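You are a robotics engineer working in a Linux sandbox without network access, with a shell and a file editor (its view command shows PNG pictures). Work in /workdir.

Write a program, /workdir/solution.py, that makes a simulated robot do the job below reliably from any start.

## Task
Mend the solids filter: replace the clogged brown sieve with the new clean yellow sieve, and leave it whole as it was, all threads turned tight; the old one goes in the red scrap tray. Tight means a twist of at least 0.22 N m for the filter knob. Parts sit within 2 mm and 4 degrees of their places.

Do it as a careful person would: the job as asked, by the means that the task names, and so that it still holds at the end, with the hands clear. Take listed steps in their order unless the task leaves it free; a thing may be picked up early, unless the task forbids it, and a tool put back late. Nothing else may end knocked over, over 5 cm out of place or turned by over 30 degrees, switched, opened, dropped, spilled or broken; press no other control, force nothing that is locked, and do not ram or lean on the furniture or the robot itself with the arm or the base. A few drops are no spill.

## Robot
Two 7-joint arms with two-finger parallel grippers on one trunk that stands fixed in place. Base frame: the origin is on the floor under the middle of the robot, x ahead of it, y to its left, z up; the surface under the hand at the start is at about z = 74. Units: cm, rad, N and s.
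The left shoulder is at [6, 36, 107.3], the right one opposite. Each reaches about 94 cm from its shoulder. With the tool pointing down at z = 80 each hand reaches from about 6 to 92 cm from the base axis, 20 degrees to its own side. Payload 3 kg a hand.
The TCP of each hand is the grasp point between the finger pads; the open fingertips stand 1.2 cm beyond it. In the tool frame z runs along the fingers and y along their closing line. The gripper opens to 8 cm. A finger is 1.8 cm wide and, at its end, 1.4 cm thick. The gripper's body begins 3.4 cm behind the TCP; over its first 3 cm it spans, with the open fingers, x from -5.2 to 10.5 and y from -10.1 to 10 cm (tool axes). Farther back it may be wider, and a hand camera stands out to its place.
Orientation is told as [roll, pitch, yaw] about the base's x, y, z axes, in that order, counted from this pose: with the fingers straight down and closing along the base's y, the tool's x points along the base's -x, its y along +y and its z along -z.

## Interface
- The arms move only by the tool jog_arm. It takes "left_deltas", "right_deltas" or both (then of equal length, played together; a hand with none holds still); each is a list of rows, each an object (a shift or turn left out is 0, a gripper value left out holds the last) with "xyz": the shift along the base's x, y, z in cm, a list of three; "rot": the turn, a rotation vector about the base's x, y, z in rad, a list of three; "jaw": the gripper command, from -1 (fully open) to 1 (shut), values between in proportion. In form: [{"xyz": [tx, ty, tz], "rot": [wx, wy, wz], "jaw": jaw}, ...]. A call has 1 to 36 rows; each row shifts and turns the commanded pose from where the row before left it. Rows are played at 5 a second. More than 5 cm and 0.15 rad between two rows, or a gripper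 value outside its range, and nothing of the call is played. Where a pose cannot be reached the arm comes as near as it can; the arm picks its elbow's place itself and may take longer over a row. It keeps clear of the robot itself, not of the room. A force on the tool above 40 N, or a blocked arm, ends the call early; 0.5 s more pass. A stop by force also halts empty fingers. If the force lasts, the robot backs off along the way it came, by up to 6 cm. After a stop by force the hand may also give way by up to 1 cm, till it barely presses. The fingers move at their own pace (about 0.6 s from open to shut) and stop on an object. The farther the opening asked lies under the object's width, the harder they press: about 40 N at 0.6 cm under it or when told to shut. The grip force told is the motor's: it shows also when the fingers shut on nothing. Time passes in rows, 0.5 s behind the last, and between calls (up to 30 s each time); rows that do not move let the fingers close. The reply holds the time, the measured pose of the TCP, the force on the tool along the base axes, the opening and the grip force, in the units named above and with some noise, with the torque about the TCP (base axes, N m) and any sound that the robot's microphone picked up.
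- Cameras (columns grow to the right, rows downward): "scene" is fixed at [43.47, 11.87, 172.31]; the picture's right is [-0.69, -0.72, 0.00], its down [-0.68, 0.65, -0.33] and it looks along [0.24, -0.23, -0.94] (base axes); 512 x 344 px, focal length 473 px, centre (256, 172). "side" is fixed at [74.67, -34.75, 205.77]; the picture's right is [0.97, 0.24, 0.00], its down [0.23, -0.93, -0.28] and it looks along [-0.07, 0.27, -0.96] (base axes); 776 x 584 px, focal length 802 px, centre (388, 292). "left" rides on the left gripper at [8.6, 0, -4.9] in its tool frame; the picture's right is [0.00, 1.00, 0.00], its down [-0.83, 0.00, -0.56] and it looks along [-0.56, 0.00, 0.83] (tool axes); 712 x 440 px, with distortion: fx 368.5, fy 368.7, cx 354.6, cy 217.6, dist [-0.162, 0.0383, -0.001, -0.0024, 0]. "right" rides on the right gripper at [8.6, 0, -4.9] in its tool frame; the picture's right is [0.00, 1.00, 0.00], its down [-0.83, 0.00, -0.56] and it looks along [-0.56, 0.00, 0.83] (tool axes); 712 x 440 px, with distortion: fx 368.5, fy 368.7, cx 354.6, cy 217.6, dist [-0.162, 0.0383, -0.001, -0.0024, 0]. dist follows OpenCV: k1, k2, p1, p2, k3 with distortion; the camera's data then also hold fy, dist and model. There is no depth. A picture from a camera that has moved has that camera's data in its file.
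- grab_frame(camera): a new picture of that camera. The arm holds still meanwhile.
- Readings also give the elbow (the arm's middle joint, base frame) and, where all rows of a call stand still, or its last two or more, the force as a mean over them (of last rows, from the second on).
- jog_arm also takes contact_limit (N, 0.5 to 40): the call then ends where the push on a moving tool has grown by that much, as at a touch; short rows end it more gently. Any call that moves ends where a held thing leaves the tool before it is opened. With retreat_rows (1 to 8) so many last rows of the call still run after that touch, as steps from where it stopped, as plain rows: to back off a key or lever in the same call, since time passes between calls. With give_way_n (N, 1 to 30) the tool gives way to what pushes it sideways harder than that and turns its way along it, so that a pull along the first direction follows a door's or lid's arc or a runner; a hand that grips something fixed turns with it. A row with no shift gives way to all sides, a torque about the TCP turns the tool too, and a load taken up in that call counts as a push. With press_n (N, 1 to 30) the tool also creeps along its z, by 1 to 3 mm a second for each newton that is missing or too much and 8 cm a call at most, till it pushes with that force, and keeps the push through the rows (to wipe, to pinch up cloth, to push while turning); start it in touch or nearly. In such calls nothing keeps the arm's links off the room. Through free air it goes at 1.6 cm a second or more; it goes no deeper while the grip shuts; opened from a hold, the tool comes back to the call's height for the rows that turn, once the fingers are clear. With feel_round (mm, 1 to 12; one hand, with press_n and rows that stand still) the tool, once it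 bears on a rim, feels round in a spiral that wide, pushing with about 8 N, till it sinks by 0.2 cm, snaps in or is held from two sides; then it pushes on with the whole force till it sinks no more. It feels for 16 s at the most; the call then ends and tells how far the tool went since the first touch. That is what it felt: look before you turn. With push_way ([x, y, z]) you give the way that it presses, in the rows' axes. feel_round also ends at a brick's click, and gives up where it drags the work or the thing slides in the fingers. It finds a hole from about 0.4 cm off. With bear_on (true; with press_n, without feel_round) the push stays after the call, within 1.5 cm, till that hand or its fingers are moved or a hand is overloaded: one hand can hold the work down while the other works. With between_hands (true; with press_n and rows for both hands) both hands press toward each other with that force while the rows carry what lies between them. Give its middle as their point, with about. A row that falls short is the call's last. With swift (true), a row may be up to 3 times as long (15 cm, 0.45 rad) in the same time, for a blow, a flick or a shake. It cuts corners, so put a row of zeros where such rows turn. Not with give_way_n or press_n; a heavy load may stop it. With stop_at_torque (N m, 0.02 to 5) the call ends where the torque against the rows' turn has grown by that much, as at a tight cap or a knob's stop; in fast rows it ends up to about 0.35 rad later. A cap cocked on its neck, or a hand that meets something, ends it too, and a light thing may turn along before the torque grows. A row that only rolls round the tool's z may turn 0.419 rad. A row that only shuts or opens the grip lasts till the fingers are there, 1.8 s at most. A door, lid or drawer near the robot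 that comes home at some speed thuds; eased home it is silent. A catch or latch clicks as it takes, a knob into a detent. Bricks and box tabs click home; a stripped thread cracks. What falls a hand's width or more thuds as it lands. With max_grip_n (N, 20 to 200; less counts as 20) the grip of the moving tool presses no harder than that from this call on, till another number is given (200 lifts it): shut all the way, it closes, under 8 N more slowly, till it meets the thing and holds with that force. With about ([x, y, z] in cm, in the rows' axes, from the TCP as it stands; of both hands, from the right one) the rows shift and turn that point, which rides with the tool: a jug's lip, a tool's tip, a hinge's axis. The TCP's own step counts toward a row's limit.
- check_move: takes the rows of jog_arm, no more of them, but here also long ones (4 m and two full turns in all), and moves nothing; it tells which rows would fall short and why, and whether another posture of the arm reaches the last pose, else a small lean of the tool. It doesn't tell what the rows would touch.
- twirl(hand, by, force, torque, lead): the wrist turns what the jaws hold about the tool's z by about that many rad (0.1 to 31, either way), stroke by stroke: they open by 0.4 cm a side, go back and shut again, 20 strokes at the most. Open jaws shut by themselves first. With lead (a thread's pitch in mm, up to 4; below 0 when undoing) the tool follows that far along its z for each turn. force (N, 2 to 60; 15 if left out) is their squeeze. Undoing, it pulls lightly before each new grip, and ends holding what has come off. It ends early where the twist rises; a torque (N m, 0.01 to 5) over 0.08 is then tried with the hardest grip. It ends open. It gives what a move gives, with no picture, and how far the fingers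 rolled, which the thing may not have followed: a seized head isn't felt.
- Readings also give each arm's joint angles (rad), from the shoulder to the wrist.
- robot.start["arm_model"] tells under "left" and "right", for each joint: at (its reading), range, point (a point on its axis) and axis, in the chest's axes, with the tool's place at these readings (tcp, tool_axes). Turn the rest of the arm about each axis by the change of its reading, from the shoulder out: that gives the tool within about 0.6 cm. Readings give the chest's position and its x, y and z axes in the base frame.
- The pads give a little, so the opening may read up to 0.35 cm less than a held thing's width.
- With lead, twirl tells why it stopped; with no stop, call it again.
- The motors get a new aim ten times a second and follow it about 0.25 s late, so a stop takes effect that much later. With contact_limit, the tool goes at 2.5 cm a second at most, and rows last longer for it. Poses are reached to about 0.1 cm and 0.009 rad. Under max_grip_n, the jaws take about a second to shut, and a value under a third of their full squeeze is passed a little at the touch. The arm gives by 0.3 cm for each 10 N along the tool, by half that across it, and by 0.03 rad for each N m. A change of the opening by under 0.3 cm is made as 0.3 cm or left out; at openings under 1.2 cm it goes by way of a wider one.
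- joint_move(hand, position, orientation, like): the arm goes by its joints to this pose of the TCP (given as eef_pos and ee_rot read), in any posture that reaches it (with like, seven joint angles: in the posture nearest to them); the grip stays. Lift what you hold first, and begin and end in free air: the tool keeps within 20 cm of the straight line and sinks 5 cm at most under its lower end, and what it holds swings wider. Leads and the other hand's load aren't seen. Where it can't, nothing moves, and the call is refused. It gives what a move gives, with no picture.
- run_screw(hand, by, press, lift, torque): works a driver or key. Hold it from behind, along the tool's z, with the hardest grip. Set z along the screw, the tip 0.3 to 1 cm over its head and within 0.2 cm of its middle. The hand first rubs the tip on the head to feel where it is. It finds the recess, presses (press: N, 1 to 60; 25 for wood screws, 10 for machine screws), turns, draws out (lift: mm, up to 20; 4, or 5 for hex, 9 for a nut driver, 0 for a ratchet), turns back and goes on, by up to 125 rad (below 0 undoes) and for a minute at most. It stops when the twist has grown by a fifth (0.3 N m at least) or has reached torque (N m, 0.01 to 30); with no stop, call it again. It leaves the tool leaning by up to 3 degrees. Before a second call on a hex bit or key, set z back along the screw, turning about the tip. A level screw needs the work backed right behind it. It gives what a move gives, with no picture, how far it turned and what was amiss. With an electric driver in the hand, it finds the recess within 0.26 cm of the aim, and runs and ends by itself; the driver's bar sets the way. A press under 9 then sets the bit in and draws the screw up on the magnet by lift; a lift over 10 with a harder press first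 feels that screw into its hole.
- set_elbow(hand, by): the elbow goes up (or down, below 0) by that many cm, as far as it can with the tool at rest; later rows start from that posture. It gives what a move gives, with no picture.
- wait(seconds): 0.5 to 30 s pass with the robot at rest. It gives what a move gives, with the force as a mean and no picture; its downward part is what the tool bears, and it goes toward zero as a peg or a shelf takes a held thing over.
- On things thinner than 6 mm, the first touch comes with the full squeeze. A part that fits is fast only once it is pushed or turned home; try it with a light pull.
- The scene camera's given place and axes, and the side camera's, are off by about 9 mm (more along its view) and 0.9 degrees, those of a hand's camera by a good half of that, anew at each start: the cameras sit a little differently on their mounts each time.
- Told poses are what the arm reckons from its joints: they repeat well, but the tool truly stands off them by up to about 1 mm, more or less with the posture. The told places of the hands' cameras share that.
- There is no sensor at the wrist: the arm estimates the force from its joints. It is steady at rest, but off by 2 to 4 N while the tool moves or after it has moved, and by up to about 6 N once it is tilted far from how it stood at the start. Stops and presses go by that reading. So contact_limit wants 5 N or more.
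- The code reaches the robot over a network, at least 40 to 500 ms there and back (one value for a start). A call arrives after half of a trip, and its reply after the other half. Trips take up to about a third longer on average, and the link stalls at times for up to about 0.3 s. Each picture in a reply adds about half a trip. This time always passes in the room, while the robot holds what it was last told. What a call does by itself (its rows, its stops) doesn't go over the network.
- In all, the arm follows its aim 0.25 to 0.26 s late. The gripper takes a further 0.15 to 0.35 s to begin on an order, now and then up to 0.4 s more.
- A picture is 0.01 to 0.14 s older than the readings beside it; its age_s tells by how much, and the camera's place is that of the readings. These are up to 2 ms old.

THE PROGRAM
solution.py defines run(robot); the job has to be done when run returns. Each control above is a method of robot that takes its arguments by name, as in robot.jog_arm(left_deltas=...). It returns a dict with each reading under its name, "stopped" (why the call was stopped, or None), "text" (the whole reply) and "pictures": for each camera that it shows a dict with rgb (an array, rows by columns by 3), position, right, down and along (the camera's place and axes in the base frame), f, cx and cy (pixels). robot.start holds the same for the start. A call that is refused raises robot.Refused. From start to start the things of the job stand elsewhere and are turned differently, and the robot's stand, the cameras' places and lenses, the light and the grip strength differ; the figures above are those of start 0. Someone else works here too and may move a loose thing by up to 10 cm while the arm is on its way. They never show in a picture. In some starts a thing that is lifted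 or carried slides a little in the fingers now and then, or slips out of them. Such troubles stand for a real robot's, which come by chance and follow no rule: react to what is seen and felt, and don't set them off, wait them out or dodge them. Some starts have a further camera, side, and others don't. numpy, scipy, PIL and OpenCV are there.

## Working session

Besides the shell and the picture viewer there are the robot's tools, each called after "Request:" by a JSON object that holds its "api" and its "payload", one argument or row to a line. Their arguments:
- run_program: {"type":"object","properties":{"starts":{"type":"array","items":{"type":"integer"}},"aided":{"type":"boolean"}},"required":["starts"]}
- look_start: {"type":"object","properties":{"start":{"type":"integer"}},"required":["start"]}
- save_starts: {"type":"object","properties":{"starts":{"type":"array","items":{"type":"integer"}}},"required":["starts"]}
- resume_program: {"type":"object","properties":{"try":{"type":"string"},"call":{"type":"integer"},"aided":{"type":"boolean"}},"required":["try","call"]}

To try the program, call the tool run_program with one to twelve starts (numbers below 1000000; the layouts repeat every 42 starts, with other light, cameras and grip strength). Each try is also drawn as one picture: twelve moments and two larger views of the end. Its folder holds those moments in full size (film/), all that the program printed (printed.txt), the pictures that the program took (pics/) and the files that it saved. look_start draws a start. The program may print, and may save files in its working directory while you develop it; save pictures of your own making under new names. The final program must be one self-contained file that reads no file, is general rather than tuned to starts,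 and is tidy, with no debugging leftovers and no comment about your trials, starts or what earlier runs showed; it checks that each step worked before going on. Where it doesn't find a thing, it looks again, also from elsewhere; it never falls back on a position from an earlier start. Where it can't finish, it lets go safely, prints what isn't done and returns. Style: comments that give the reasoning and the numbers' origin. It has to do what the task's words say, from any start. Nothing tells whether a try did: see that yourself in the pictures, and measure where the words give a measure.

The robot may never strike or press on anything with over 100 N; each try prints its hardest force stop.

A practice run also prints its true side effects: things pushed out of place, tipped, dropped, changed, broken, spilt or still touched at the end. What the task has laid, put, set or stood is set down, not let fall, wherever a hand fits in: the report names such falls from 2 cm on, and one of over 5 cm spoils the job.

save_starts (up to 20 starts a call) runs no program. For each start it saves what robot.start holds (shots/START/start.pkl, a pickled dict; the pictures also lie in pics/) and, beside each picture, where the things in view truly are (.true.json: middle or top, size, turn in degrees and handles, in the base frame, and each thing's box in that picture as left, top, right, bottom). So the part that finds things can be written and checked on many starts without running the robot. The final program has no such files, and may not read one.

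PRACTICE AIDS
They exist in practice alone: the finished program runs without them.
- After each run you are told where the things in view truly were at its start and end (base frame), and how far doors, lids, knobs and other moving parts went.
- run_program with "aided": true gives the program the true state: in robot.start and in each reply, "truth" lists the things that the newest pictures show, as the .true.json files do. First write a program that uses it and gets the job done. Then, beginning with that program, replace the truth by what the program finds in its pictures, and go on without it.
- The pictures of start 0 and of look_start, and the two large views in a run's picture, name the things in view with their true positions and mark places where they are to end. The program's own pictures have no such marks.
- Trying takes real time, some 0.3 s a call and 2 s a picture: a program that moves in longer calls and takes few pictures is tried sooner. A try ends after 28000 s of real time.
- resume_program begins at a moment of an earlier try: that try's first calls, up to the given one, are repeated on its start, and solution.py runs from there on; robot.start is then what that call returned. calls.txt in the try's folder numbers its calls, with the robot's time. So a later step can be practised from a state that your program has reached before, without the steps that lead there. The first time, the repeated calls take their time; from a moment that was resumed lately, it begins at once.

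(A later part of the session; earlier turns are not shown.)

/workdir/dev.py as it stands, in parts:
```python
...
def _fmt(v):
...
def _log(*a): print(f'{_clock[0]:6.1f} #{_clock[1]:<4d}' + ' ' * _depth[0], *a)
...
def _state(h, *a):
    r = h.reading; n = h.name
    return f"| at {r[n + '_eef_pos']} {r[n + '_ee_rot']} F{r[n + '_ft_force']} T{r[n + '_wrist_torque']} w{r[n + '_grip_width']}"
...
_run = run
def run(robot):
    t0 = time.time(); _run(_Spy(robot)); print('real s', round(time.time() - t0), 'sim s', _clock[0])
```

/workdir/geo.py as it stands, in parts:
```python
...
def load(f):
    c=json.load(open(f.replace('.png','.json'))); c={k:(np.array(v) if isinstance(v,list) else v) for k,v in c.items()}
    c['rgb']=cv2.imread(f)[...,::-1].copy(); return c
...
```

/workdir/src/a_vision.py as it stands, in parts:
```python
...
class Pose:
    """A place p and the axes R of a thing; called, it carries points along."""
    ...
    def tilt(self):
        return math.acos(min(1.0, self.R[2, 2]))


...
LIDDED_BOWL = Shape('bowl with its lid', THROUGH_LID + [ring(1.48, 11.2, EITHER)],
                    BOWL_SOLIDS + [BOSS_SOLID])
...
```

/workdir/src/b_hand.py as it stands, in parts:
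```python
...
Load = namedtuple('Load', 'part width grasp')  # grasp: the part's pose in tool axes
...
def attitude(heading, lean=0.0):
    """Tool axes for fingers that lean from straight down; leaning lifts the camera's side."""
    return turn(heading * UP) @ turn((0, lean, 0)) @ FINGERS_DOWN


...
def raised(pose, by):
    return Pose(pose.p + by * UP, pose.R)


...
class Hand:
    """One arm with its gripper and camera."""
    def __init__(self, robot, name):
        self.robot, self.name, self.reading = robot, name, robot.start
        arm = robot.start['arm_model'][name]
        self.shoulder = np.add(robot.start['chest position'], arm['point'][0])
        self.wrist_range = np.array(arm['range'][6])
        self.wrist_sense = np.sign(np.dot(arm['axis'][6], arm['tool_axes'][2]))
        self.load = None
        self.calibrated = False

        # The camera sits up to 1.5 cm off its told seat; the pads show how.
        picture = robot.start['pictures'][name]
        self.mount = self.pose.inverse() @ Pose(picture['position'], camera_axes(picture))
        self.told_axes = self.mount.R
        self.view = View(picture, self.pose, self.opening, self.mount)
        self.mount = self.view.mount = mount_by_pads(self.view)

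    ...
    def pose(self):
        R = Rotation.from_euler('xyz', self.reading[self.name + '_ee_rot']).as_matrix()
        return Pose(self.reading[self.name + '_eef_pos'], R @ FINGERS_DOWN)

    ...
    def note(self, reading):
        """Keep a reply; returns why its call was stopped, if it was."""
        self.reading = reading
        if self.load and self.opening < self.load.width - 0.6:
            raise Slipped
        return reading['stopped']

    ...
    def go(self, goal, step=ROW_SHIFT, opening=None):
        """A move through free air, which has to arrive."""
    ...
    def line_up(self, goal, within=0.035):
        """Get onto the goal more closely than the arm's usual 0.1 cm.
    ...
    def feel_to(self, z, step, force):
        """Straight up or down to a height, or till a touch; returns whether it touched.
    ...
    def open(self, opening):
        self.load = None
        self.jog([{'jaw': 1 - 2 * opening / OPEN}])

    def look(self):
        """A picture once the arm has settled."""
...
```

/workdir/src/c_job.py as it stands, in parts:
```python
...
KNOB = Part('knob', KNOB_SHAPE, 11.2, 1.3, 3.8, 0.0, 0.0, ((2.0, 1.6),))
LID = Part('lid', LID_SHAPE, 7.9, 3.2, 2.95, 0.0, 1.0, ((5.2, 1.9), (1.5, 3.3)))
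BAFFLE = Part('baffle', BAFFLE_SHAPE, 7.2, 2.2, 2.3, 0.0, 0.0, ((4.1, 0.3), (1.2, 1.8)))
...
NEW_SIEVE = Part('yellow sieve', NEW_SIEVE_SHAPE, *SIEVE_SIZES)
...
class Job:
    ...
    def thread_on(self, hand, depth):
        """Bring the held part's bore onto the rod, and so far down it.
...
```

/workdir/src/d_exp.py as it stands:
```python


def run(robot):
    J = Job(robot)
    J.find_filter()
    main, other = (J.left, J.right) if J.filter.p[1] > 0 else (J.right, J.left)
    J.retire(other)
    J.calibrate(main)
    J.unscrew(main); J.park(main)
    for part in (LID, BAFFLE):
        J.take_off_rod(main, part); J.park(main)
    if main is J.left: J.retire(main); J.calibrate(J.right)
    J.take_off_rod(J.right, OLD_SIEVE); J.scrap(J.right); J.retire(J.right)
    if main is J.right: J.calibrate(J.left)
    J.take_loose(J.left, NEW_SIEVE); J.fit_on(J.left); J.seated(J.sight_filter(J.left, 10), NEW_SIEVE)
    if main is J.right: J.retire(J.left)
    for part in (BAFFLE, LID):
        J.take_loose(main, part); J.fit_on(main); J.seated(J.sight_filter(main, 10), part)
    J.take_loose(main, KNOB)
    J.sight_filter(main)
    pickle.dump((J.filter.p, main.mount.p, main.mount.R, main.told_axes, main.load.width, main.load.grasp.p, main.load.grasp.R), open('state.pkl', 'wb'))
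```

```bash
cd /workdir && cut -c1-260 runs/013_start3/printed.txt | tail -190
```

```text
 104.3 #72    line_up <[ 78.08 -11.5   87.96] y0.000 t0.000> 0.08 -> None | at [78.09, -11.55, 88.0] [-0.004, 0.002, -1.277] F[-0.8, 0.5, -0.5] T[-0.17, 0.0, -0.07] w5.23
 105.8 #73    shut -> None | at [78.08, -11.56, 87.97] [-0.004, 0.002, -1.277] F[-0.4, 0.7, -0.6] T[-0.19, 0.04, -0.07] w3.86
 108.8 #74    roll -4.91 -> None | at [78.04, -11.54, 88.06] [0.0, -0.002, -2.641] F[-1.9, 2.4, -0.1] T[-0.15, -0.03, -0.01] w3.86
 113.0 #76    roll 4.91 -> None | at [78.1, -11.48, 87.99] [-0.002, -0.004, -1.279] F[1.4, 1.2, -0.9] T[-0.24, 0.03, -0.13] w5.16
 116.0 #79    line_up <[ 78.08 -11.5   88.06] y0.000 t0.000> 0.08 -> None | at [78.12, -11.53, 88.02] [-0.004, -0.003, -1.281] F[-2.0, 0.2, -1.3] T[-0.18, -0.21, -0.19] w5.16
 117.6 #80    shut -> None | at [78.1, -11.54, 88.01] [-0.002, -0.003, -1.281] F[-1.5, 0.3, -0.9] T[-0.23, -0.16, -0.18] w3.65
 120.6 #81    roll -4.92 -> None | at [78.07, -11.52, 88.11] [-0.002, 0.0, -2.648] F[1.2, 1.9, 1.0] T[-0.18, 0.18, 0.02] w3.65
 122.2 #82    feel_to 88.85 0.15 7 -> True | at [78.06, -11.53, 88.11] [-0.002, 0.0, -2.649] F[2.1, 1.4, -1.3] T[-0.16, 0.17, 0.06] w3.65
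 126.2 #84    roll 4.91 -> None | at [78.08, -11.45, 88.15] [0.004, 0.0, -1.28] F[0.9, 1.8, -3.0] T[-0.26, -0.02, -0.09] w5.16
 129.1 #87    line_up <[ 78.08 -11.5   88.15] y0.000 t0.000> 0.08 -> None | at [78.09, -11.47, 88.11] [0.003, 0.0, -1.277] F[0.2, 3.5, 0.0] T[-0.34, -0.07, -0.07] w5.16
 130.3 #88    shut -> None | at [78.07, -11.47, 88.12] [0.003, 0.0, -1.279] F[0.0, 3.4, 0.0] T[-0.35, -0.1, -0.07] w3.84
 133.3 #89    roll -4.91 -> None | at [78.13, -11.46, 88.18] [-0.002, 0.007, -2.644] F[-0.8, 1.3, 0.8] T[-0.22, -0.01, -0.11] w3.84
 135.1 #90    feel_to 88.95 0.15 7 -> False | at [78.09, -11.49, 88.86] [-0.002, 0.007, -2.648] F[0.0, 1.7, -3.4] T[-0.15, 0.0, -0.17] w3.84
 135.1 #90    > draw_off right
 136.2 #91     feel_to 89.76 0.50 20 -> False | at [78.06, -11.49, 89.77] [-0.002, 0.007, -2.648] F[2.9, 1.9, -3.7] T[-0.11, 0.23, -0.14] w3.84
 136.2 #91   > park right
 144.1 #96        TRUE blue baffle [78.1, -11.5, 83.1] -89.0 0
 144.1 #96        TRUE clear filter lid [78.1, -11.5, 84.5] -89.0 0
 144.1 #96        TRUE filter knob [56.1, -11.4, 94.6] 168.0 0
 144.1 #96        TRUE clogged brown sieve [78.1, -11.5, 79.8] -89.0 0
 144.1 #96        TRUE solids filter bowl [78.1, -11.5, 81.2] -89.0 0
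 144.1 #96    see_past_load right -> view96 grasp [ 0.032 -0.005  1.217] part <[ 55.97 -11.47  93.87] y2.678 t0.010> up [0.01  0.002] s0.95
 144.1 #96    is_bare view96 [ 56.08 -11.5   73.96] 3.00 -> True 
 146.9 #99        TRUE filter knob [56.1, -11.5, 76.7] 168.0 0
 146.9 #99    see_past_load right -> view99 grasp [0.007 0.004 1.208] part <[ 56.07 -11.48  75.99] y2.674 t0.013> up [-0.011 -0.007] s0.83
 149.1 #101    feel_to 75.57 0.40 7 -> False | at [56.12, -11.49, 75.61] [-0.002, 0.0, -0.004] F[-0.6, 2.0, -2.0] T[-0.17, -0.24, 0.01] w3.84
 150.8 #102    feel_to 74.77 0.12 5 -> True | at [56.11, -11.54, 75.25] [-0.004, 0.002, -0.004] F[-0.3, 1.8, -0.1] T[-0.14, -0.14, -0.01] w3.84
 153.1 #104   stand_down right <[ 56.09 -11.5   75.17] y1.896 t0.006> -> True 
 153.1 #104  > take_off_rod right lid
 153.1 #104   > sight_filter right 10.00
 158.3 #110       TRUE filter knob [56.2, -11.5, 74.8] 168.0 0
 158.3 #110    search view110 bowl with its lid [ 78.08 -11.5   74.96] 0.80 0.02 -> <[ 78.09 -11.5   74.97] y0.000 t0.000> s0.85 
 158.3 #110    search view110 lid [ 78.09 -11.5   82.86] 0.30 0.30 -> <[ 78.08 -11.49  82.86] y0.000 t0.000> s0.65 
 158.3 #110   seated view110 lid -> <[ 78.08 -11.49  82.86] y0.000 t0.000> 
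 161.9 #113    line_up <[ 78.09 -11.5   88.31] y0.000 t0.000> 0.07 -> None | at [78.12, -11.45, 88.31] [0.0, -0.002, -0.002] F[-0.5, 0.9, -2.0] T[-0.17, -0.21, -0.17] w4.7
 164.1 #114    feel_to 86.06 0.30 7 -> False | at [78.07, -11.56, 86.05] [0.0, -0.002, -0.002] F[0.1, 1.4, -0.5] T[-0.35, -0.15, -0.07] w4.7
 165.6 #115    shut -> None | at [78.06, -11.53, 86.1] [0.002, 0.007, 0.0] F[-0.4, -1.3, -2.8] T[-0.04, -0.17, -0.1] w2.95
 165.6 #115   close_on right lid <[ 78.09 -11.5   82.86] y0.000 t0.000> <[ 78.09 -11.5   86.06] y0.000 t0.000> -> True 
 165.6 #115   > draw_off right
 168.6 #116    feel_to 91.66 0.50 20 -> False | at [78.07, -11.5, 91.61] [0.002, 0.009, 0.0] F[-1.3, 0.9, -1.9] T[-0.18, -0.37, -0.13] w2.95
 168.6 #116  > park right
 172.7 #121       TRUE clear filter lid [56.2, -23.5, 93.5] -89.0 1
 172.7 #121   see_past_load right -> view121 grasp [-0.031 -0.003  3.214] part <[ 56.23 -23.51  91.83] y-0.002 t0.004> up [0.003 0.003] s0.75
 172.7 #121   is_bare view121 [ 56.09 -23.5   73.96] 6.20 -> True 
 175.5 #124       TRUE clear filter lid [56.1, -23.4, 77.6] -89.0 1
 175.5 #124   see_past_load right -> view124 grasp [-0.039 -0.007  3.212] part <[ 56.05 -23.45  75.98] y0.007 t0.004> up [-0.004  0.   ] s0.85
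 177.8 #126    feel_to 77.58 0.40 7 -> False | at [56.02, -23.54, 77.56] [0.0, -0.01, -0.002] F[0.1, 1.2, -0.5] T[-0.22, -0.03, -0.14] w2.95
 179.7 #127    feel_to 76.78 0.12 5 -> True | at [56.05, -23.54, 77.23] [0.0, -0.01, -0.002] F[0.4, 1.0, 0.4] T[-0.28, 0.01, -0.14] w2.95
 181.9 #129   stand_down right <[ 56.03 -23.49  77.18] y0.046 t0.007> -> True 
 181.9 #129  > take_off_rod right baffle
 181.9 #129   > sight_filter right 10.00
 187.2 #135       TRUE clear filter lid [56.1, -23.5, 75.6] -89.0 0
 187.2 #135    search view135 open bowl [ 78.09 -11.5   74.96] 0.80 0.02 -> <[ 78.08 -11.51  74.96] y0.000 t0.000> s0.95 
 187.2 #135    search view135 baffle [ 78.08 -11.51  82.16] 0.30 0.30 -> <[ 78.12 -11.49  82.1 ] y0.013 t0.000> s0.82 
 187.2 #135   seated view135 baffle -> <[ 78.12 -11.49  82.1 ] y0.013 t0.000> 
 193.1 #140    line_up <[ 78.08 -11.51  86.64] y0.000 t0.000> 0.07 -> None | at [78.07, -11.47, 86.67] [0.002, -0.002, -0.004] F[0.6, 2.9, -0.5] T[-0.38, -0.11, -0.05] w4.08
 195.4 #141    feel_to 84.36 0.30 7 -> False | at [78.06, -11.47, 84.35] [0.002, -0.002, -0.004] F[1.8, -0.1, 0.4] T[-0.09, 0.23, 0.02] w4.08
 196.8 #142    shut -> None | at [78.07, -11.47, 84.35] [0.002, -0.002, -0.004] F[1.9, -0.1, 0.2] T[-0.08, 0.22, 0.02] w2.3
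 196.8 #142   close_on right baffle <[ 78.08 -11.51  82.16] y0.013 t0.000> <[ 78.08 -11.51  84.36] y0.000 t0.000> -> True 
 196.8 #142   > draw_off right
 200.0 #143    feel_to 90.66 0.50 20 -> False | at [78.04, -11.47, 90.71] [0.002, -0.003, -0.004] F[-0.3, 0.0, -4.0] T[0.01, -0.05, -0.23] w2.3
 200.0 #143  > park right
 204.1 #148       TRUE blue baffle [56.2, 0.5, 93.6] -89.0 0
 204.1 #148   see_past_load right -> view148 grasp [-0.034 -0.01   2.16 ] part <[56.16  0.46 92.74] y0.019 t0.014> up [ 0.014 -0.003] s0.69
 204.1 #148   is_bare view148 [56.08  0.49 73.96] 5.10 -> True 
 206.9 #151       TRUE blue baffle [56.0, 0.5, 76.9] -89.0 0
 206.9 #151   see_past_load right -> view151 grasp [-0.034 -0.01   2.154] part <[56.04  0.46 76.01] y0.010 t0.004> up [0.004 0.002] s0.68
 209.2 #153    feel_to 76.52 0.40 7 -> False | at [56.02, 0.49, 76.51] [0.004, -0.014, 0.002] F[1.0, 1.4, -0.9] T[-0.2, -0.1, 0.04] w2.3
 211.1 #154    feel_to 75.72 0.12 5 -> True | at [56.03, 0.51, 76.17] [0.004, -0.014, 0.002] F[0.2, 0.9, -1.8] T[-0.22, -0.15, -0.01] w2.3
 213.3 #156   stand_down right <[56.02  0.5  76.12] y0.565 t0.009> -> True 
 213.3 #156  > take_off_rod right brown sieve
 213.3 #156   > sight_filter right 10.00
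 223.1 #162       TRUE blue baffle [56.1, 0.5, 74.9] -89.0 0
 223.1 #162    search view162 open bowl [ 78.08 -11.51  74.96] 0.80 0.02 -> <[ 78.06 -11.56  74.98] y0.000 t0.000> s0.92 
 223.1 #162    search view162 brown sieve [ 78.06 -11.56  77.36] 0.30 0.30 -> <[ 78.08 -11.55  77.22] y0.000 t0.000> s0.71 
 223.1 #162   seated view162 brown sieve -> <[ 78.08 -11.55  77.22] y0.000 t0.000> 
 229.5 #168    line_up <[ 77.88 -11.62  84.67] y-2.815 t0.580> 0.07 -> None | at [77.84, -11.61, 84.74] [0.005, 0.58, -2.81] F[0.2, 0.6, 1.2] T[-0.14, 0.01, -0.1] w2.88
 231.8 #169    feel_to 82.51 0.30 7 -> False | at [77.86, -11.58, 82.5] [0.005, 0.58, -2.81] F[0.7, 2.8, -0.9] T[-0.39, 0.02, -0.24] w2.88
 233.0 #170    shut -> None | at [77.85, -11.57, 82.5] [0.003, 0.581, -2.81] F[0.6, 1.8, -1.0] T[-0.32, -0.02, -0.21] w1.99
 233.0 #170   close_on right brown sieve <[ 78.06 -11.56  77.36] y0.000 t0.000> <[ 77.88 -11.62  82.51] y-2.815 t0.580> -> True 
 233.0 #170   > draw_off right
 238.2 #171    feel_to 93.61 0.50 20 -> False | at [77.85, -11.64, 93.54] [0.005, 0.58, -2.81] F[-1.9, 1.4, -0.9] T[-0.13, -0.23, -0.28] w1.99
 238.2 #171  > scrap right
 238.2 #171   > locate right scrap tray 0 [74.96]
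 242.9 #176        TRUE clogged brown sieve [59.0, -34.0, 95.7] -110.0 0
 242.9 #176    see_past_load right -> view176 grasp [-2.538 -0.015  4.425] part <[ 59.04 -34.04  93.28] y-0.293 t0.004> up [ 0.004 -0.001] s0.81
 242.9 #176    search view176 scrap tray [ 74.06 -33.56  74.96] 22.40 0.40 -> <[ 75.96 -35.02  74.97] y0.001 t0.000> s1.00 
 254.9 #180       TRUE clogged brown sieve [76.1, -35.0, 81.7] -111.0 0
 254.9 #180   see_past_load right -> view180 grasp [-2.518 -0.017  4.397] part <[ 76.06 -35.02  79.38] y-0.319 t0.003> up [ 0.003 -0.   ] s0.69
 254.9 #180   search view180 scrap tray [ 75.96 -35.02  74.96] 1.50 0.40 -> <[ 75.58 -35.03  74.98] y0.001 t0.000> s1.00 
 258.4 #182    feel_to 80.82 0.40 7 -> False | at [75.63, -35.04, 80.91] [0.004, 0.583, -3.121] F[1.8, 4.0, -0.3] T[-0.48, 0.11, -0.31] w1.99
 260.4 #183    feel_to 80.02 0.12 5 -> True | at [75.67, -35.04, 80.51] [0.004, 0.583, -3.121] F[-1.2, 2.9, 0.0] T[-0.38, -0.31, -0.16] w1.99
 262.4 #185   stand_down right <[ 75.63 -35.02  80.42] y-3.138 t0.584> -> True 
 262.4 #185  > retire right
 269.4 #187  > calibrate left
 269.4 #188   unreachable left <[ 78.06 -11.56  94.36] y0.000 t0.000> -0.0 left hand would fall short: row 5, 6 (row 5: the arm is stretched; short by 6.4 cm and 0.0 rad; no clear posture reaches the last pose from here)
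 269.4 #189   unreachable left <[ 78.06 -11.56  96.36] y0.000 t0.000> -1.6 left hand would fall short: row 11, 12, 13 (row 11: the arm is stretched; short by 1.1 cm and 0.017 rad; no clear posture reaches the last pose from here)
 269.4 #190   unreachable left <[ 78.06 -11.56  94.36] y0.000 t0.000> 2.5582221696817653 left hand would fall short: row 24, 25, 26 (row 24: the arm is stretched; short by 1.3 cm and 0.07 rad; no clear posture reaches the last pose from here)
 277.2 #194      TRUE clogged brown sieve [76.0, -35.0, 77.8] -111.0 0
 283.3 #202   search view202 open bowl [ 78.06 -11.56  74.96] 4 0.50 -> <[ 77.99 -11.41  74.94] y0.000 t0.000> s0.93 
 283.3 #202   calib <[ 78.05 -11.45  74.94] y0.000 t0.000> s0.90 3 [ 7.996  0.191 -4.851]
 283.3 #202  > take_loose left yellow sieve
 283.3 #202   > locate left yellow sieve 0.58 [73.94,74.94]
 287.9 #207    search view207 yellow sieve [74.05 10.55 73.94] 22.40 0.40 -> <[74.26  4.95 74.79] y0.000 t0.000> s0.99 
 293.3 #212   search view212 yellow sieve [74.21  4.99 73.94] 1.50 0.40 -> <[74.25  4.93 74.94] y0.000 t0.000> s0.91 
 297.3 #215    line_up <[74.07  5.01 83.56] y2.715 t0.580> 0.07 -> None | at [74.03, 5.05, 83.52] [-0.007, 0.58, 2.712] F[0.5, 1.6, 0.1] T[-0.11, -0.09, -0.17] w4.61
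 300.4 #216    feel_to 80.09 0.30 7 -> False | at [74.03, 5.04, 79.99] [-0.007, 0.578, 2.712] F[1.0, -0.2, 1.6] T[0.3, 0.14, -0.01] w4.61
 302.0 #217    shut -> None | at [74.04, 5.03, 80.0] [0.004, 0.574, 2.718] F[-0.5, -0.6, 0.4] T[0.4, -0.02, 0.03] w2.06
 302.0 #217   close_on left yellow sieve <[74.25  4.93 74.94] y0.000 t0.000> <[74.07  5.01 80.09] y2.715 t0.580> -> True 
 303.2 #218  > fit_on left
 303.2 #218   > thread_on left 0.90
 303.2 #218    > sight_filter left
 306.9 #223         TRUE clean yellow sieve [71.9, -7.5, 92.5] -156.0 0
 306.9 #223     see_past_load left -> view223 grasp [-2.54  -0.009  4.404] part <[71.89 -7.46 90.  ] y-0.158 t0.007> up [-0.003  0.006] s0.86
 306.9 #223     search view223 open bowl [ 78.05 -11.45  74.94] 0.80 0.02 -> <[ 78.06 -11.43  74.94] y0.000 t0.000> s0.90 
 310.2 #227        TRUE clean yellow sieve [78.1, -11.5, 90.8] -156.0 0
 310.2 #227    see_past_load left -> view227 grasp [-2.539 -0.009  4.414] part <[ 78.04 -11.47  88.38] y-0.158 t0.002> up [0.001 0.002] s0.87
 311.3 #228    line_up <[ 77.84 -11.29  92.83] y2.551 t0.574> -> None | at [77.84, -11.31, 92.84] [0.005, 0.574, 2.561] F[0.4, 0.4, 0.6] T[0.15, 0.13, 0.07] w2.06
 314.5 #229    feel_to 91.63 0.10 6 -> False | at [77.87, -11.33, 91.63] [0.005, 0.574, 2.561] F[1.4, -0.9, 0.2] T[0.25, 0.02, 0.07] w2.06
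 320.3 #230   feel_to 82.78 0.35 8 -> False | at [77.85, -11.27, 82.75] [0.005, 0.574, 2.561] F[1.6, -1.6, 2.2] T[0.23, 0.24, 0.14] w2.06
 322.1 #231   feel_to 82.18 0.10 5 -> False | at [77.81, -11.33, 82.41] [0.002, 0.574, 2.559] F[0.9, -1.3, 5.9] T[0.26, 0.19, 0.22] w2.06
 325.2 #233  > sight_filter left 10
 330.5 #239      TRUE clean yellow sieve [78.1, -11.5, 79.8] -156.0 0
 330.5 #239   search view239 open bowl [ 78.06 -11.43  74.94] 0.80 0.02 -> <[ 78.05 -11.44  74.94] y0.000 t0.000> s0.89 
 330.5 #239   search view239 yellow sieve [ 78.05 -11.44  77.34] 0.30 0.30 -> <[ 78.17 -11.51  76.74] y0.000 t0.000> s0.45 
 330.5 #239  seated view239 yellow sieve -> None 
 330.5 #239  > retire left
 338.4 #241  > take_loose right baffle
 338.4 #241   > locate right baffle 0.00 [73.94,74.94]
 343.3 #246    search view246 baffle [56.09  0.51 73.94] 12.80 0.40 -> <[56.06  0.52 74.01] y0.020 t0.000> s0.97 
 346.7 #250   search view250 baffle [56.08  0.52 73.94] 1.50 0.40 -> <[56.1   0.49 74.01] y0.020 t0.000> s0.89 
 353.0 #256    line_up <[56.13  0.49 79.67] y0.000 t0.000> 0.07 -> None | at [56.14, 0.46, 79.7] [0.003, -0.003, 0.001] F[-1.4, 1.5, -1.7] T[-0.4, -0.14, -0.08] w4.68
 356.0 #257    feel_to 76.18 0.30 7 -> False | at [56.16, 0.53, 76.19] [0.003, -0.002, 0.001] F[-0.2, 1.7, -1.0] T[-0.23, -0.06, 0.02] w4.68
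 357.9 #258    shut -> None | at [56.17, 0.54, 76.21] [0.003, -0.003, 0.001] F[-0.2, 1.7, -1.0] T[-0.22, -0.06, 0.03] w2.3
 357.9 #258   close_on right baffle <[56.13  0.49 73.98] y0.019 t0.000> <[56.13  0.49 76.18] y0.000 t0.000> -> True 
 359.1 #259  > fit_on right
 359.1 #259   > thread_on right 0.90
 359.1 #259    > sight_filter right
 363.8 #264         TRUE blue baffle [77.9, -11.4, 96.0] -89.0 0
 363.8 #264     see_past_load right -> view264 grasp [ 0.061 -0.013  2.195] part <[ 77.87 -11.44  95.1 ] y0.019 t0.012> up [0.01  0.007] s0.68
 363.8 #264     search view264 open bowl [ 78.05 -11.44  74.94] 0.80 0.02 -> <[ 78.09 -11.51  74.94] y0.000 t0.000> s0.85 
 366.2 #267        TRUE blue baffle [78.1, -11.5, 89.4] -89.0 0
 366.2 #267    see_past_load right -> view267 grasp [ 0.057 -0.012  2.197] part <[ 78.12 -11.5   88.46] y0.012 t0.003> up [-0.001 -0.003] s0.66
 370.4 #271    line_up <[ 78.13 -11.5   89.94] y0.697 t0.007> -> None | at [78.1, -11.51, 89.98] [0.005, -0.007, -0.007] F[-1.9, 3.2, 0.2] T[-0.33, -0.28, -0.15] w2.3
 373.6 #272    feel_to 88.74 0.10 6 -> False | at [78.1, -11.49, 88.63] [0.005, -0.007, -0.007] F[-1.1, 2.2, -1.3] T[-0.17, -0.35, -0.09] w2.3
 376.8 #273   feel_to 84.69 0.35 8 -> False | at [78.16, -11.51, 84.69] [0.005, -0.007, -0.009] F[-0.6, -1.0, -2.4] T[-0.04, -0.26, -0.11] w2.3
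 378.4 #274   feel_to 84.09 0.10 5 -> True | at [78.12, -11.51, 84.41] [0.005, -0.007, -0.009] F[0.9, 2.0, -1.0] T[-0.4, 0.01, -0.04] w2.3
 381.3 #276  > sight_filter right 10
 384.2 #280      TRUE blue baffle [78.1, -11.5, 83.1] -89.0 0
 384.2 #280   search view280 open bowl [ 78.09 -11.51  74.94] 0.80 0.02 -> <[ 78.11 -11.54  74.95] y0.000 t0.000> s0.94 
 384.2 #280   search view280 baffle [ 78.11 -11.54  82.14] 0.30 0.30 -> <[ 78.11 -11.51  82.12] y0.009 t0.000> s0.85 
 384.2 #280  seated view280 baffle -> <[ 78.11 -11.51  82.12] y0.009 t0.000> 
 384.2 #280  > take_loose right lid
 384.2 #280   > locate right lid 0.00 [73.94,74.94]
 389.5 #286    search view286 lid [ 56.12 -23.55  73.94] 12.80 0.40 -> <[ 56.11 -23.54  73.99] y0.000 t0.000> s0.94 
 392.8 #290   search view290 lid [ 56.12 -23.54  73.94] 1.50 0.40 -> <[ 56.11 -23.55  74.01] y0.000 t0.000> s0.99 
 394.0 #291    line_up <[ 56.12 -23.55  80.71] y0.000 t0.000> 0.07 -> None | at [56.1, -23.56, 80.7] [-0.003, 0.0, 0.002] F[0.6, 2.4, -1.6] T[-0.3, -0.04, -0.23] w5.42
 397.0 #292    feel_to 77.19 0.30 7 -> False | at [56.14, -23.53, 77.16] [-0.005, 0.0, 0.002] F[1.2, 1.1, -2.0] T[-0.17, 0.14, -0.11] w5.42
 398.7 #293    shut -> None | at [56.15, -23.53, 77.17] [-0.005, 0.0, 0.002] F[1.2, 1.2, -1.9] T[-0.17, 0.11, -0.12] w2.95
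 398.7 #293   close_on right lid <[ 56.12 -23.55  73.99] y0.000 t0.000> <[ 56.12 -23.55  77.19] y0.000 t0.000> -> True 
 399.9 #294  > fit_on right
 399.9 #294   > thread_on right 0.90
 399.9 #294    > sight_filter right
 404.4 #299         TRUE clear filter lid [78.0, -11.5, 95.8] -89.0 0
 404.4 #299     see_past_load right -> view299 grasp [0.11  0.025 3.145] part <[ 77.92 -11.52  94.2 ] y-0.001 t0.032> up [ 0.03  -0.011] s0.61
 404.4 #299     search view299 open bowl [ 78.11 -11.54  74.94] 0.80 0.02 -> <[ 78.08 -11.54  74.94] y0.000 t0.000> s0.87 
 407.1 #302        TRUE clear filter lid [78.2, -11.5, 90.1] -89.0 2
 407.1 #302    see_past_load right -> view302 grasp [0.112 0.016 3.145] part <[ 78.13 -11.57  88.47] y-0.000 t0.007> up [-0.005  0.004] s0.66
 408.2 #303    line_up <[ 78.11 -11.54  89.89] y-0.464 t0.025> -> None | at [78.1, -11.52, 89.96] [-0.005, -0.025, -0.005] F[-1.2, 1.6, -2.0] T[-0.19, -0.26, -0.1] w2.95
 411.4 #304    feel_to 88.69 0.10 6 -> False | at [78.12, -11.48, 88.55] [-0.007, -0.025, -0.005] F[-1.2, 2.0, 0.0] T[-0.25, -0.42, 0.01] w2.95
 413.4 #305   feel_to 86.34 0.35 8 -> False | at [78.14, -11.49, 86.36] [-0.007, -0.025, -0.005] F[-0.9, 0.7, -1.0] T[-0.12, -0.26, -0.14] w2.95
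 415.6 #306   feel_to 85.74 0.10 5 -> True | at [78.15, -11.51, 86.07] [-0.005, -0.023, -0.005] F[-0.3, 0.8, -0.1] T[-0.1, -0.12, -0.09] w2.95
 418.4 #308  > sight_filter right 10
 421.0 #312      TRUE clear filter lid [78.1, -11.5, 84.5] -90.0 0
 421.0 #312   search view312 bowl with its lid [ 78.08 -11.54  74.94] 0.80 0.02 -> <[ 78.12 -11.52  74.95] y0.000 t0.000> s0.80 
 421.0 #312   search view312 lid [ 78.12 -11.52  82.84] 0.30 0.30 -> <[ 78.09 -11.52  82.86] y0.000 t0.000> s0.66 
 421.0 #312  seated view312 lid -> <[ 78.09 -11.52  82.86] y0.000 t0.000> 
 421.0 #312  > take_loose right knob
 421.0 #312   > locate right knob 0.00 [73.94,74.94]
 426.1 #318    search view318 knob [ 56.1  -11.54  73.94] 12.80 0.40 -> <[ 56.11 -11.52  74.05] y0.049 t0.000> s0.90 
 429.4 #322   search view322 knob [ 56.17 -11.52  73.94] 1.50 0.40 -> <[ 56.24 -11.54  73.93] y0.048 t0.000> s0.92 
 430.6 #323    line_up <[ 56.23 -11.54  78.69] y0.000 t0.000> 0.07 -> None | at [56.27, -11.56, 78.68] [-0.002, 0.0, 0.002] F[0.4, 1.0, -1.4] T[-0.12, -0.02, -0.15] w6.19
 433.6 #324    feel_to 75.24 0.30 7 -> False | at [56.26, -11.52, 75.22] [0.0, 0.0, 0.003] F[-1.5, 1.9, 3.2] T[-0.21, -0.13, 0.01] w6.19
 435.4 #325    shut -> None | at [56.26, -11.53, 75.22] [0.0, 0.0, 0.003] F[-1.0, 1.8, 1.6] T[-0.31, -0.14, 0.0] w3.84
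 435.4 #325   close_on right knob <[ 56.23 -11.54  73.94] y0.049 t0.000> <[ 56.23 -11.54  75.24] y0.000 t0.000> -> True 
 436.6 #326  > sight_filter right
 441.1 #331       TRUE filter knob [78.0, -11.5, 96.9] 168.0 0
 441.1 #331   see_past_load right -> view331 grasp [ 0.173 -0.002  1.184] part <[ 77.96 -11.47  96.16] y0.044 t0.011> up [ 0.011 -0.002] s0.90
 441.1 #331   search view331 bowl with its lid [ 78.12 -11.52  74.94] 0.80 0.02 -> <[ 78.11 -11.5   74.95] y0.000 t0.000> s0.87 
real s 435 sim s 441.1
```

```bash
cd /workdir && cut -c1-260 runs/013_start0/printed.txt | tail -50; echo ==========; cut -c1-260 runs/013_start4/printed.txt | tail -30; ls -la runs/013_start*/printed.txt
```

```text
 151.3 #89    see_past_load right -> view89 grasp [-0.02  -0.005  1.377] part <[46.2  -1.49 93.68] y2.488 t0.002> up [ 0.002 -0.001] s0.94
 151.3 #89    is_bare view89 [46.04 -1.47 73.92] 3.00 -> True 
 154.5 #92        TRUE filter knob [46.1, -1.4, 76.7] 98.0 0
 154.5 #92    see_past_load right -> view92 grasp [ 0.007 -0.003  1.366] part <[45.98 -1.41 75.91] y2.495 t0.007> up [ 0.005 -0.004] s0.95
 157.3 #94     feel_to 75.69 0.40 7 -> False | at [46.03, -1.47, 75.65] [-0.004, -0.007, 0.002] F[-0.6, 3.6, -1.3] T[-0.33, -0.04, 0.13] w3.89
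 158.9 #95     feel_to 74.89 0.12 5 -> True | at [46.05, -1.45, 75.37] [-0.004, -0.007, 0.002] F[-0.4, 2.3, -1.0] T[-0.27, 0.01, 0.16] w3.89
 161.2 #97    stand_down right <[46.04 -1.47 75.29] y-0.563 t0.006> -> True 
 161.2 #97   > take_off_rod right lid
 161.2 #97    > sight_filter right 10.00
 167.1 #103       TRUE filter knob [46.1, -1.5, 74.8] 98.0 0
 167.1 #103    search view103 bowl with its lid [68.04 -1.47 74.92] 0.80 0.02 -> <[68.04 -1.51 74.93] y0.000 t0.000> s0.81 
 167.1 #103    search view103 lid [68.04 -1.51 82.82] 0.30 0.30 -> <[68.02 -1.52 82.82] y0.000 t0.000> s0.66 
 167.1 #103   seated view103 lid -> <[68.02 -1.52 82.82] y0.000 t0.000> 
 174.9 #109    line_up <[68.04 -1.51 88.19] y0.000 t0.000> 0.07 -> None | at [68.0, -1.51, 88.23] [0.0, -0.003, 0.001] F[-1.3, 1.5, -0.2] T[-0.09, -0.1, 0.04] w4.7
 177.2 #110    feel_to 86.02 0.30 7 -> False | at [68.0, -1.5, 85.94] [-0.001, -0.003, 0.001] F[-1.1, 2.5, -0.1] T[-0.2, -0.23, 0.0] w4.7
 179.0 #111    shut -> None | at [68.01, -1.5, 85.96] [0.0, -0.003, 0.001] F[-1.0, 2.5, 0.1] T[-0.22, -0.17, 0.01] w2.97
 179.0 #111   close_on right lid <[68.04 -1.51 82.82] y0.000 t0.000> <[68.04 -1.51 86.02] y0.000 t0.000> -> True 
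 179.0 #111   > draw_off right
 182.1 #112    feel_to 91.62 0.50 20 -> False | at [68.01, -1.53, 91.59] [-0.001, -0.003, 0.001] F[0.1, 2.5, -0.3] T[-0.3, 0.07, -0.07] w2.97
 182.1 #112  > park right
 185.8 #115   !! jog_arm ['heard: thud', 'stopped in row 6 (right hand): the held thing left the tool; the commanded pose is now the measured one']
Traceback (most recent call last):
  File "solution.py", line 1115, in run
    t0 = time.time(); _run(_Spy(robot)); print('real s', round(time.time() - t0), 'sim s', _clock[0])
                      ~~~~^^^^^^^^^^^^^
  File "solution.py", line 1029, in run
    J.take_off_rod(main, part); J.park(main)
                                ~~~~~~^^^^^^
  File "solution.py", line 1065, in g
    try: r = f(*a, **k)
             ~^^^^^^^^^
  File "solution.py", line 920, in park
    view = self.look_at(hand, spot, 21)
  File "solution.py", line 695, in look_at
    self.travel(hand, goal, None if hand.load else OPEN)
    ~~~~~~~~~~~^^^^^^^^^^^^^^^^^^^^^^^^^^^^^^^^^^^^^^^^^
  File "solution.py", line 674, in travel
    hand.go(goal, opening=opening)
    ~~~~~~~^^^^^^^^^^^^^^^^^^^^^^^
  File "solution.py", line 547, in go
    stopped = self.jog(rows)
  File "solution.py", line 516, in jog
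    stopped = self.note(self.robot.jog_arm(**deltas, **options))
  File "solution.py", line 510, in note
    raise Slipped
<run_path>.Slipped
==========
  File "solution.py", line 1115, in run
    t0 = time.time(); _run(_Spy(robot)); print('real s', round(time.time() - t0), 'sim s', _clock[0])
                      ~~~~^^^^^^^^^^^^^
  File "solution.py", line 1029, in run
    J.take_off_rod(main, part); J.park(main)
    ~~~~~~~~~~~~~~^^^^^^^^^^^^
  File "solution.py", line 1065, in g
    try: r = f(*a, **k)
             ~^^^^^^^^^
  File "solution.py", line 880, in take_off_rod
    self.draw_off(hand)
    ~~~~~~~~~~~~~^^^^^^
  File "solution.py", line 1065, in g
    try: r = f(*a, **k)
             ~^^^^^^^^^
  File "solution.py", line 886, in draw_off
    if hand.feel_to(self.board + ROD_TOP + 1.0 + part.grip, 0.5, 20):
       ~~~~~~~~~~~~^^^^^^^^^^^^^^^^^^^^^^^^^^^^^^^^^^^^^^^^^^^^^^^^^
  File "solution.py", line 1065, in g
    try: r = f(*a, **k)
             ~^^^^^^^^^
  File "solution.py", line 576, in feel_to
    return bool(self.jog([{'xyz': [0, 0, way / count]}] * count, contact_limit=force))
                ~~~~~~~~^^^^^^^^^^^^^^^^^^^^^^^^^^^^^^^^^^^^^^^^^^^^^^^^^^^^^^^^^^^^^
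  File "solution.py", line 516, in jog
    stopped = self.note(self.robot.jog_arm(**deltas, **options))
  File "solution.py", line 510, in note
    raise Slipped
<run_path>.Slipped
-rw-r--r-- 1 agent agent  9688 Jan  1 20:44 runs/013_start0/printed.txt
-rw-r--r-- 1 agent agent  3373 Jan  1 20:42 runs/013_start2/printed.txt
-rw-r--r-- 1 agent agent 23729 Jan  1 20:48 runs/013_start3/printed.txt
-rw-r--r-- 1 agent agent  9682 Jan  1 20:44 runs/013_start4/printed.txt
```

```bash
cd /workdir && sed -i 's/return math.acos(min(1.0, self.R\[2, 2\]))/return math.acos(np.clip(self.R[2, 2], -1, 1))/' src/a_vision.py && cp src/d_exp.py src/d_full_old.py && python3 - <<'E'
import pickle,numpy as np
s=pickle.load(open('/workdir/runs/013_start3/state.pkl','rb'))
np.set_printoptions(precision=8)
open('/workdir/src/d_exp.py','w').write(f'''

def run(robot):
    fp, mp, mR, told, width, gp, gR = [np.array(v) for v in {[np.asarray(v).tolist() for v in s]}]
    J = Job.__new__(Job)
    h = Hand.__new__(Hand); h.robot, h.name, h.reading = robot, 'right', robot.start
    print(robot.start.keys())
    h.shoulder = np.array([6, -36, 107.3]); h.wrist_range = np.array({{}}.get(0, RANGE)); h.wrist_sense = SENSE
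    h.mount = Pose(mp, mR); h.told_axes = told; h.load = Load(KNOB, float(width), Pose(gp, gR))
    J.filter = Pose(fp); J.filter_shape = LIDDED_BOWL; J.stack = [NEW_SIEVE, BAFFLE, LID]; J.places = {{}}; J.home_yaw = {{}}
    goal = J.thread_on(h, 0.3)
    h.feel_to(goal.p[2] - 1.2, 0.08, 6)
    _log('foot', _fmt(h.pose @ h.load.grasp))
    h.look()
    h.open(KNOB.width + 1.4)
    h.look()
    z = h.pose.p[2]
    h.line_up(Pose((*J.filter.p[:2], z - 0.2), attitude(0)))
    for k in range(3):
        r = robot.twirl(hand='right', by=20, force=15, torque=0.3, lead=1.25)
        h.note(r); _log(_state(h)); h.look()
    h.go(raised(h.pose, 10)); h.look()
''')
st=pickle.load(open('/workdir/shots/3/start.pkl','rb'))
a=st['arm_model']['right']; print(a['range'][6], np.sign(np.dot(a['axis'][6],a['tool_axes'][2])))
t=open('/workdir/src/d_exp.py').read().replace('{}.get(0, RANGE)',str(a['range'][6])).replace('SENSE',str(np.sign(np.dot(a['axis'][6],a['tool_axes'][2]))))
open('/workdir/src/d_exp.py','w').write(t)
E
cat > mk.sh <<'E'
#!/bin/bash
cd /workdir; cat src/a_vision.py src/b_hand.py src/c_job.py src/${1:-d_exp}.py dev.py > solution.py; python3 -m py_compile solution.py
E
chmod +x mk.sh; ./mk.sh; tail -5 runs/013_start3/calls.txt | cut -c1-200
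```

```text
[-3.64774, 2.07694] 1.0
327 436.8 s check_move
328 438.2 s jog_arm
329 440.0 s jog_arm
330 441.1 s wait
331 441.2 s grab_frame
```

Request:
{"api": "resume_program", "payload": {
  "try": "013_start3",
  "call": 331,
  "aided": true
}}

```text
start 3: the program ran to its end; ended at 702 s after 94 calls; force stops 0; side effects: none; picture: runs/014_start3/film.png
truly, at the start (base frame, cm): clean yellow sieve middle [74.3, 4.9, 77.4], turned -147.0 degrees; blue baffle middle [78.1, -11.5, 83.1], turned -90.0 degrees; clear filter lid middle [78.1, -11.5, 84.5], turned -90.0 degrees; filter knob middle [78.1, -11.5, 87.0], turned -90.0 degrees; clogged brown sieve middle [78.1, -11.5, 79.8], turned -90.0 degrees; filter scrap top [75.6, -35.0, 75.4], turned -90.0 degrees; red scrap tray middle [75.6, -35.0, 76.5], turned -90.0 degrees
truly, at the end (base frame, cm): clean yellow sieve middle [78.0, -11.5, 79.8], turned -156.0 degrees; blue baffle middle [78.1, -11.5, 83.1], turned -89.0 degrees; clear filter lid middle [78.1, -11.5, 84.5], turned -89.0 degrees; filter knob middle [78.1, -11.5, 87.0], turned 141.0 degrees; clogged brown sieve middle [76.0, -35.0, 77.8], turned -111.0 degrees; filter scrap top [75.6, -35.0, 75.4], turned -90.0 degrees; solids filter bowl middle [78.1, -11.5, 81.2], turned -89.0 degrees; work board middle [81.1, -11.5, 74.8], turned -90.0 degrees; red scrap tray middle [75.6, -35.0, 76.5], turned -90.0 degrees; leaflet middle [108.1, -11.5, 87.3], turned -90.0 degrees; waiting room door middle [-0.1, 58.2, 104.2], turned to 0.0 degrees (shut 0.0, open 100.0)
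truly, parts that move: waiting room door turns from 0 (shut) to 100 (open) degrees: 0 at the start, 0 to 0 on the way, 0 at the end
TRUE filter knob [78.3, -11.5, 89.2] 163.0 1
 499.9 #64    see_past_load right -> view64 grasp [0.225 0.006 1.167] part <[ 78.18 -11.52  88.47] y-0.024 t0.006> up [-0.004 -0.005] s0.95
 505.0 #69    line_up <[ 78.32 -11.52  88.91] y-0.419 t0.022> -> None | at [78.31, -11.54, 88.93] [-0.005, -0.026, 0.002] F[-1.0, 2.6, -0.8] T[-0.41, -0.23, -0.29] w3.77
 507.8 #70    feel_to 88.31 0.10 6 -> True | at [78.31, -11.56, 88.14] [0.0, -0.023, 0.002] F[1.1, 1.3, -2.7] T[-0.27, -0.01, 0.0] w3.65
 509.6 #71   feel_to 87.41 0.08 6 -> True | at [78.31, -11.56, 88.14] [0.0, -0.023, 0.002] F[1.3, 1.8, -2.0] T[-0.27, -0.01, -0.01] w3.65
 509.6 #71   foot <[ 78.11 -11.55  86.97] y-0.027 t0.005>
 510.7 #73      TRUE clean yellow sieve [78.0, -11.6, 79.8] -156.0 0
 510.7 #73      TRUE blue baffle [78.1, -11.5, 83.1] -90.0 0
 510.7 #73      TRUE clear filter lid [78.1, -11.6, 84.5] -90.0 0
 510.7 #73      TRUE filter knob [78.1, -11.6, 87.7] 157.0 0
 510.7 #73      TRUE solids filter bowl [78.1, -11.6, 81.2] -90.0 0
 519.4 #82   line_up <[ 78.12 -11.52  87.94] y0.000 t0.000> -> None | at [78.13, -11.53, 87.93] [0.0, 0.005, 0.002] F[-1.2, 1.4, 1.1] T[-0.28, -0.29, 0.03] w5.16
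 585.4 #83   !! twirl ['fingers rolled: 17.453', 'strokes: 7']
 585.4 #83   | at [78.12, -11.53, 87.61] [-0.007, 0.0, -1.76] F[-0.1, 1.5, -0.1] T[-0.17, -0.02, -0.17] w5.71
 586.5 #85      TRUE clean yellow sieve [78.0, -11.5, 79.8] -156.0 0
 586.5 #85      TRUE clear filter lid [78.1, -11.5, 84.5] -90.0 0
 586.5 #85      TRUE filter knob [78.1, -11.5, 87.4] -123.0 0
 586.5 #85      TRUE solids filter bowl [78.1, -11.5, 81.2] -90.0 0
 652.2 #86   !! twirl ['fingers rolled: 15.708', 'strokes: 6']
 652.2 #86   | at [78.0, -11.54, 87.38] [0.002, 0.004, -1.768] F[-1.4, -0.1, -2.5] T[0.0, -0.23, -0.18] w5.66
 653.3 #88      TRUE clean yellow sieve [78.0, -11.6, 79.8] -157.0 0
 653.3 #88      TRUE filter knob [78.1, -11.5, 87.1] 56.0 0
 697.7 #89   !! twirl ['fingers rolled: 4.538', 'strokes: 4', 'stopped: the twist at the wrist rose to the torque asked for']
 697.7 #89   | at [78.07, -11.6, 87.24] [0.002, -0.011, 1.295] F[-1.9, 1.8, -3.7] T[-0.29, -0.37, -0.16] w5.57
 698.8 #91      TRUE clean yellow sieve [78.0, -11.5, 79.8] -156.0 0
 698.8 #91      TRUE blue baffle [78.1, -11.5, 83.1] -89.0 0
 698.8 #91      TRUE clear filter lid [78.1, -11.5, 84.5] -89.0 0
 698.8 #91      TRUE filter knob [78.1, -11.5, 87.0] 141.0 0
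 698.8 #91      TRUE solids filter bowl [78.1, -11.5, 81.2] -89.0 0
real s 398 sim s 701.4
```

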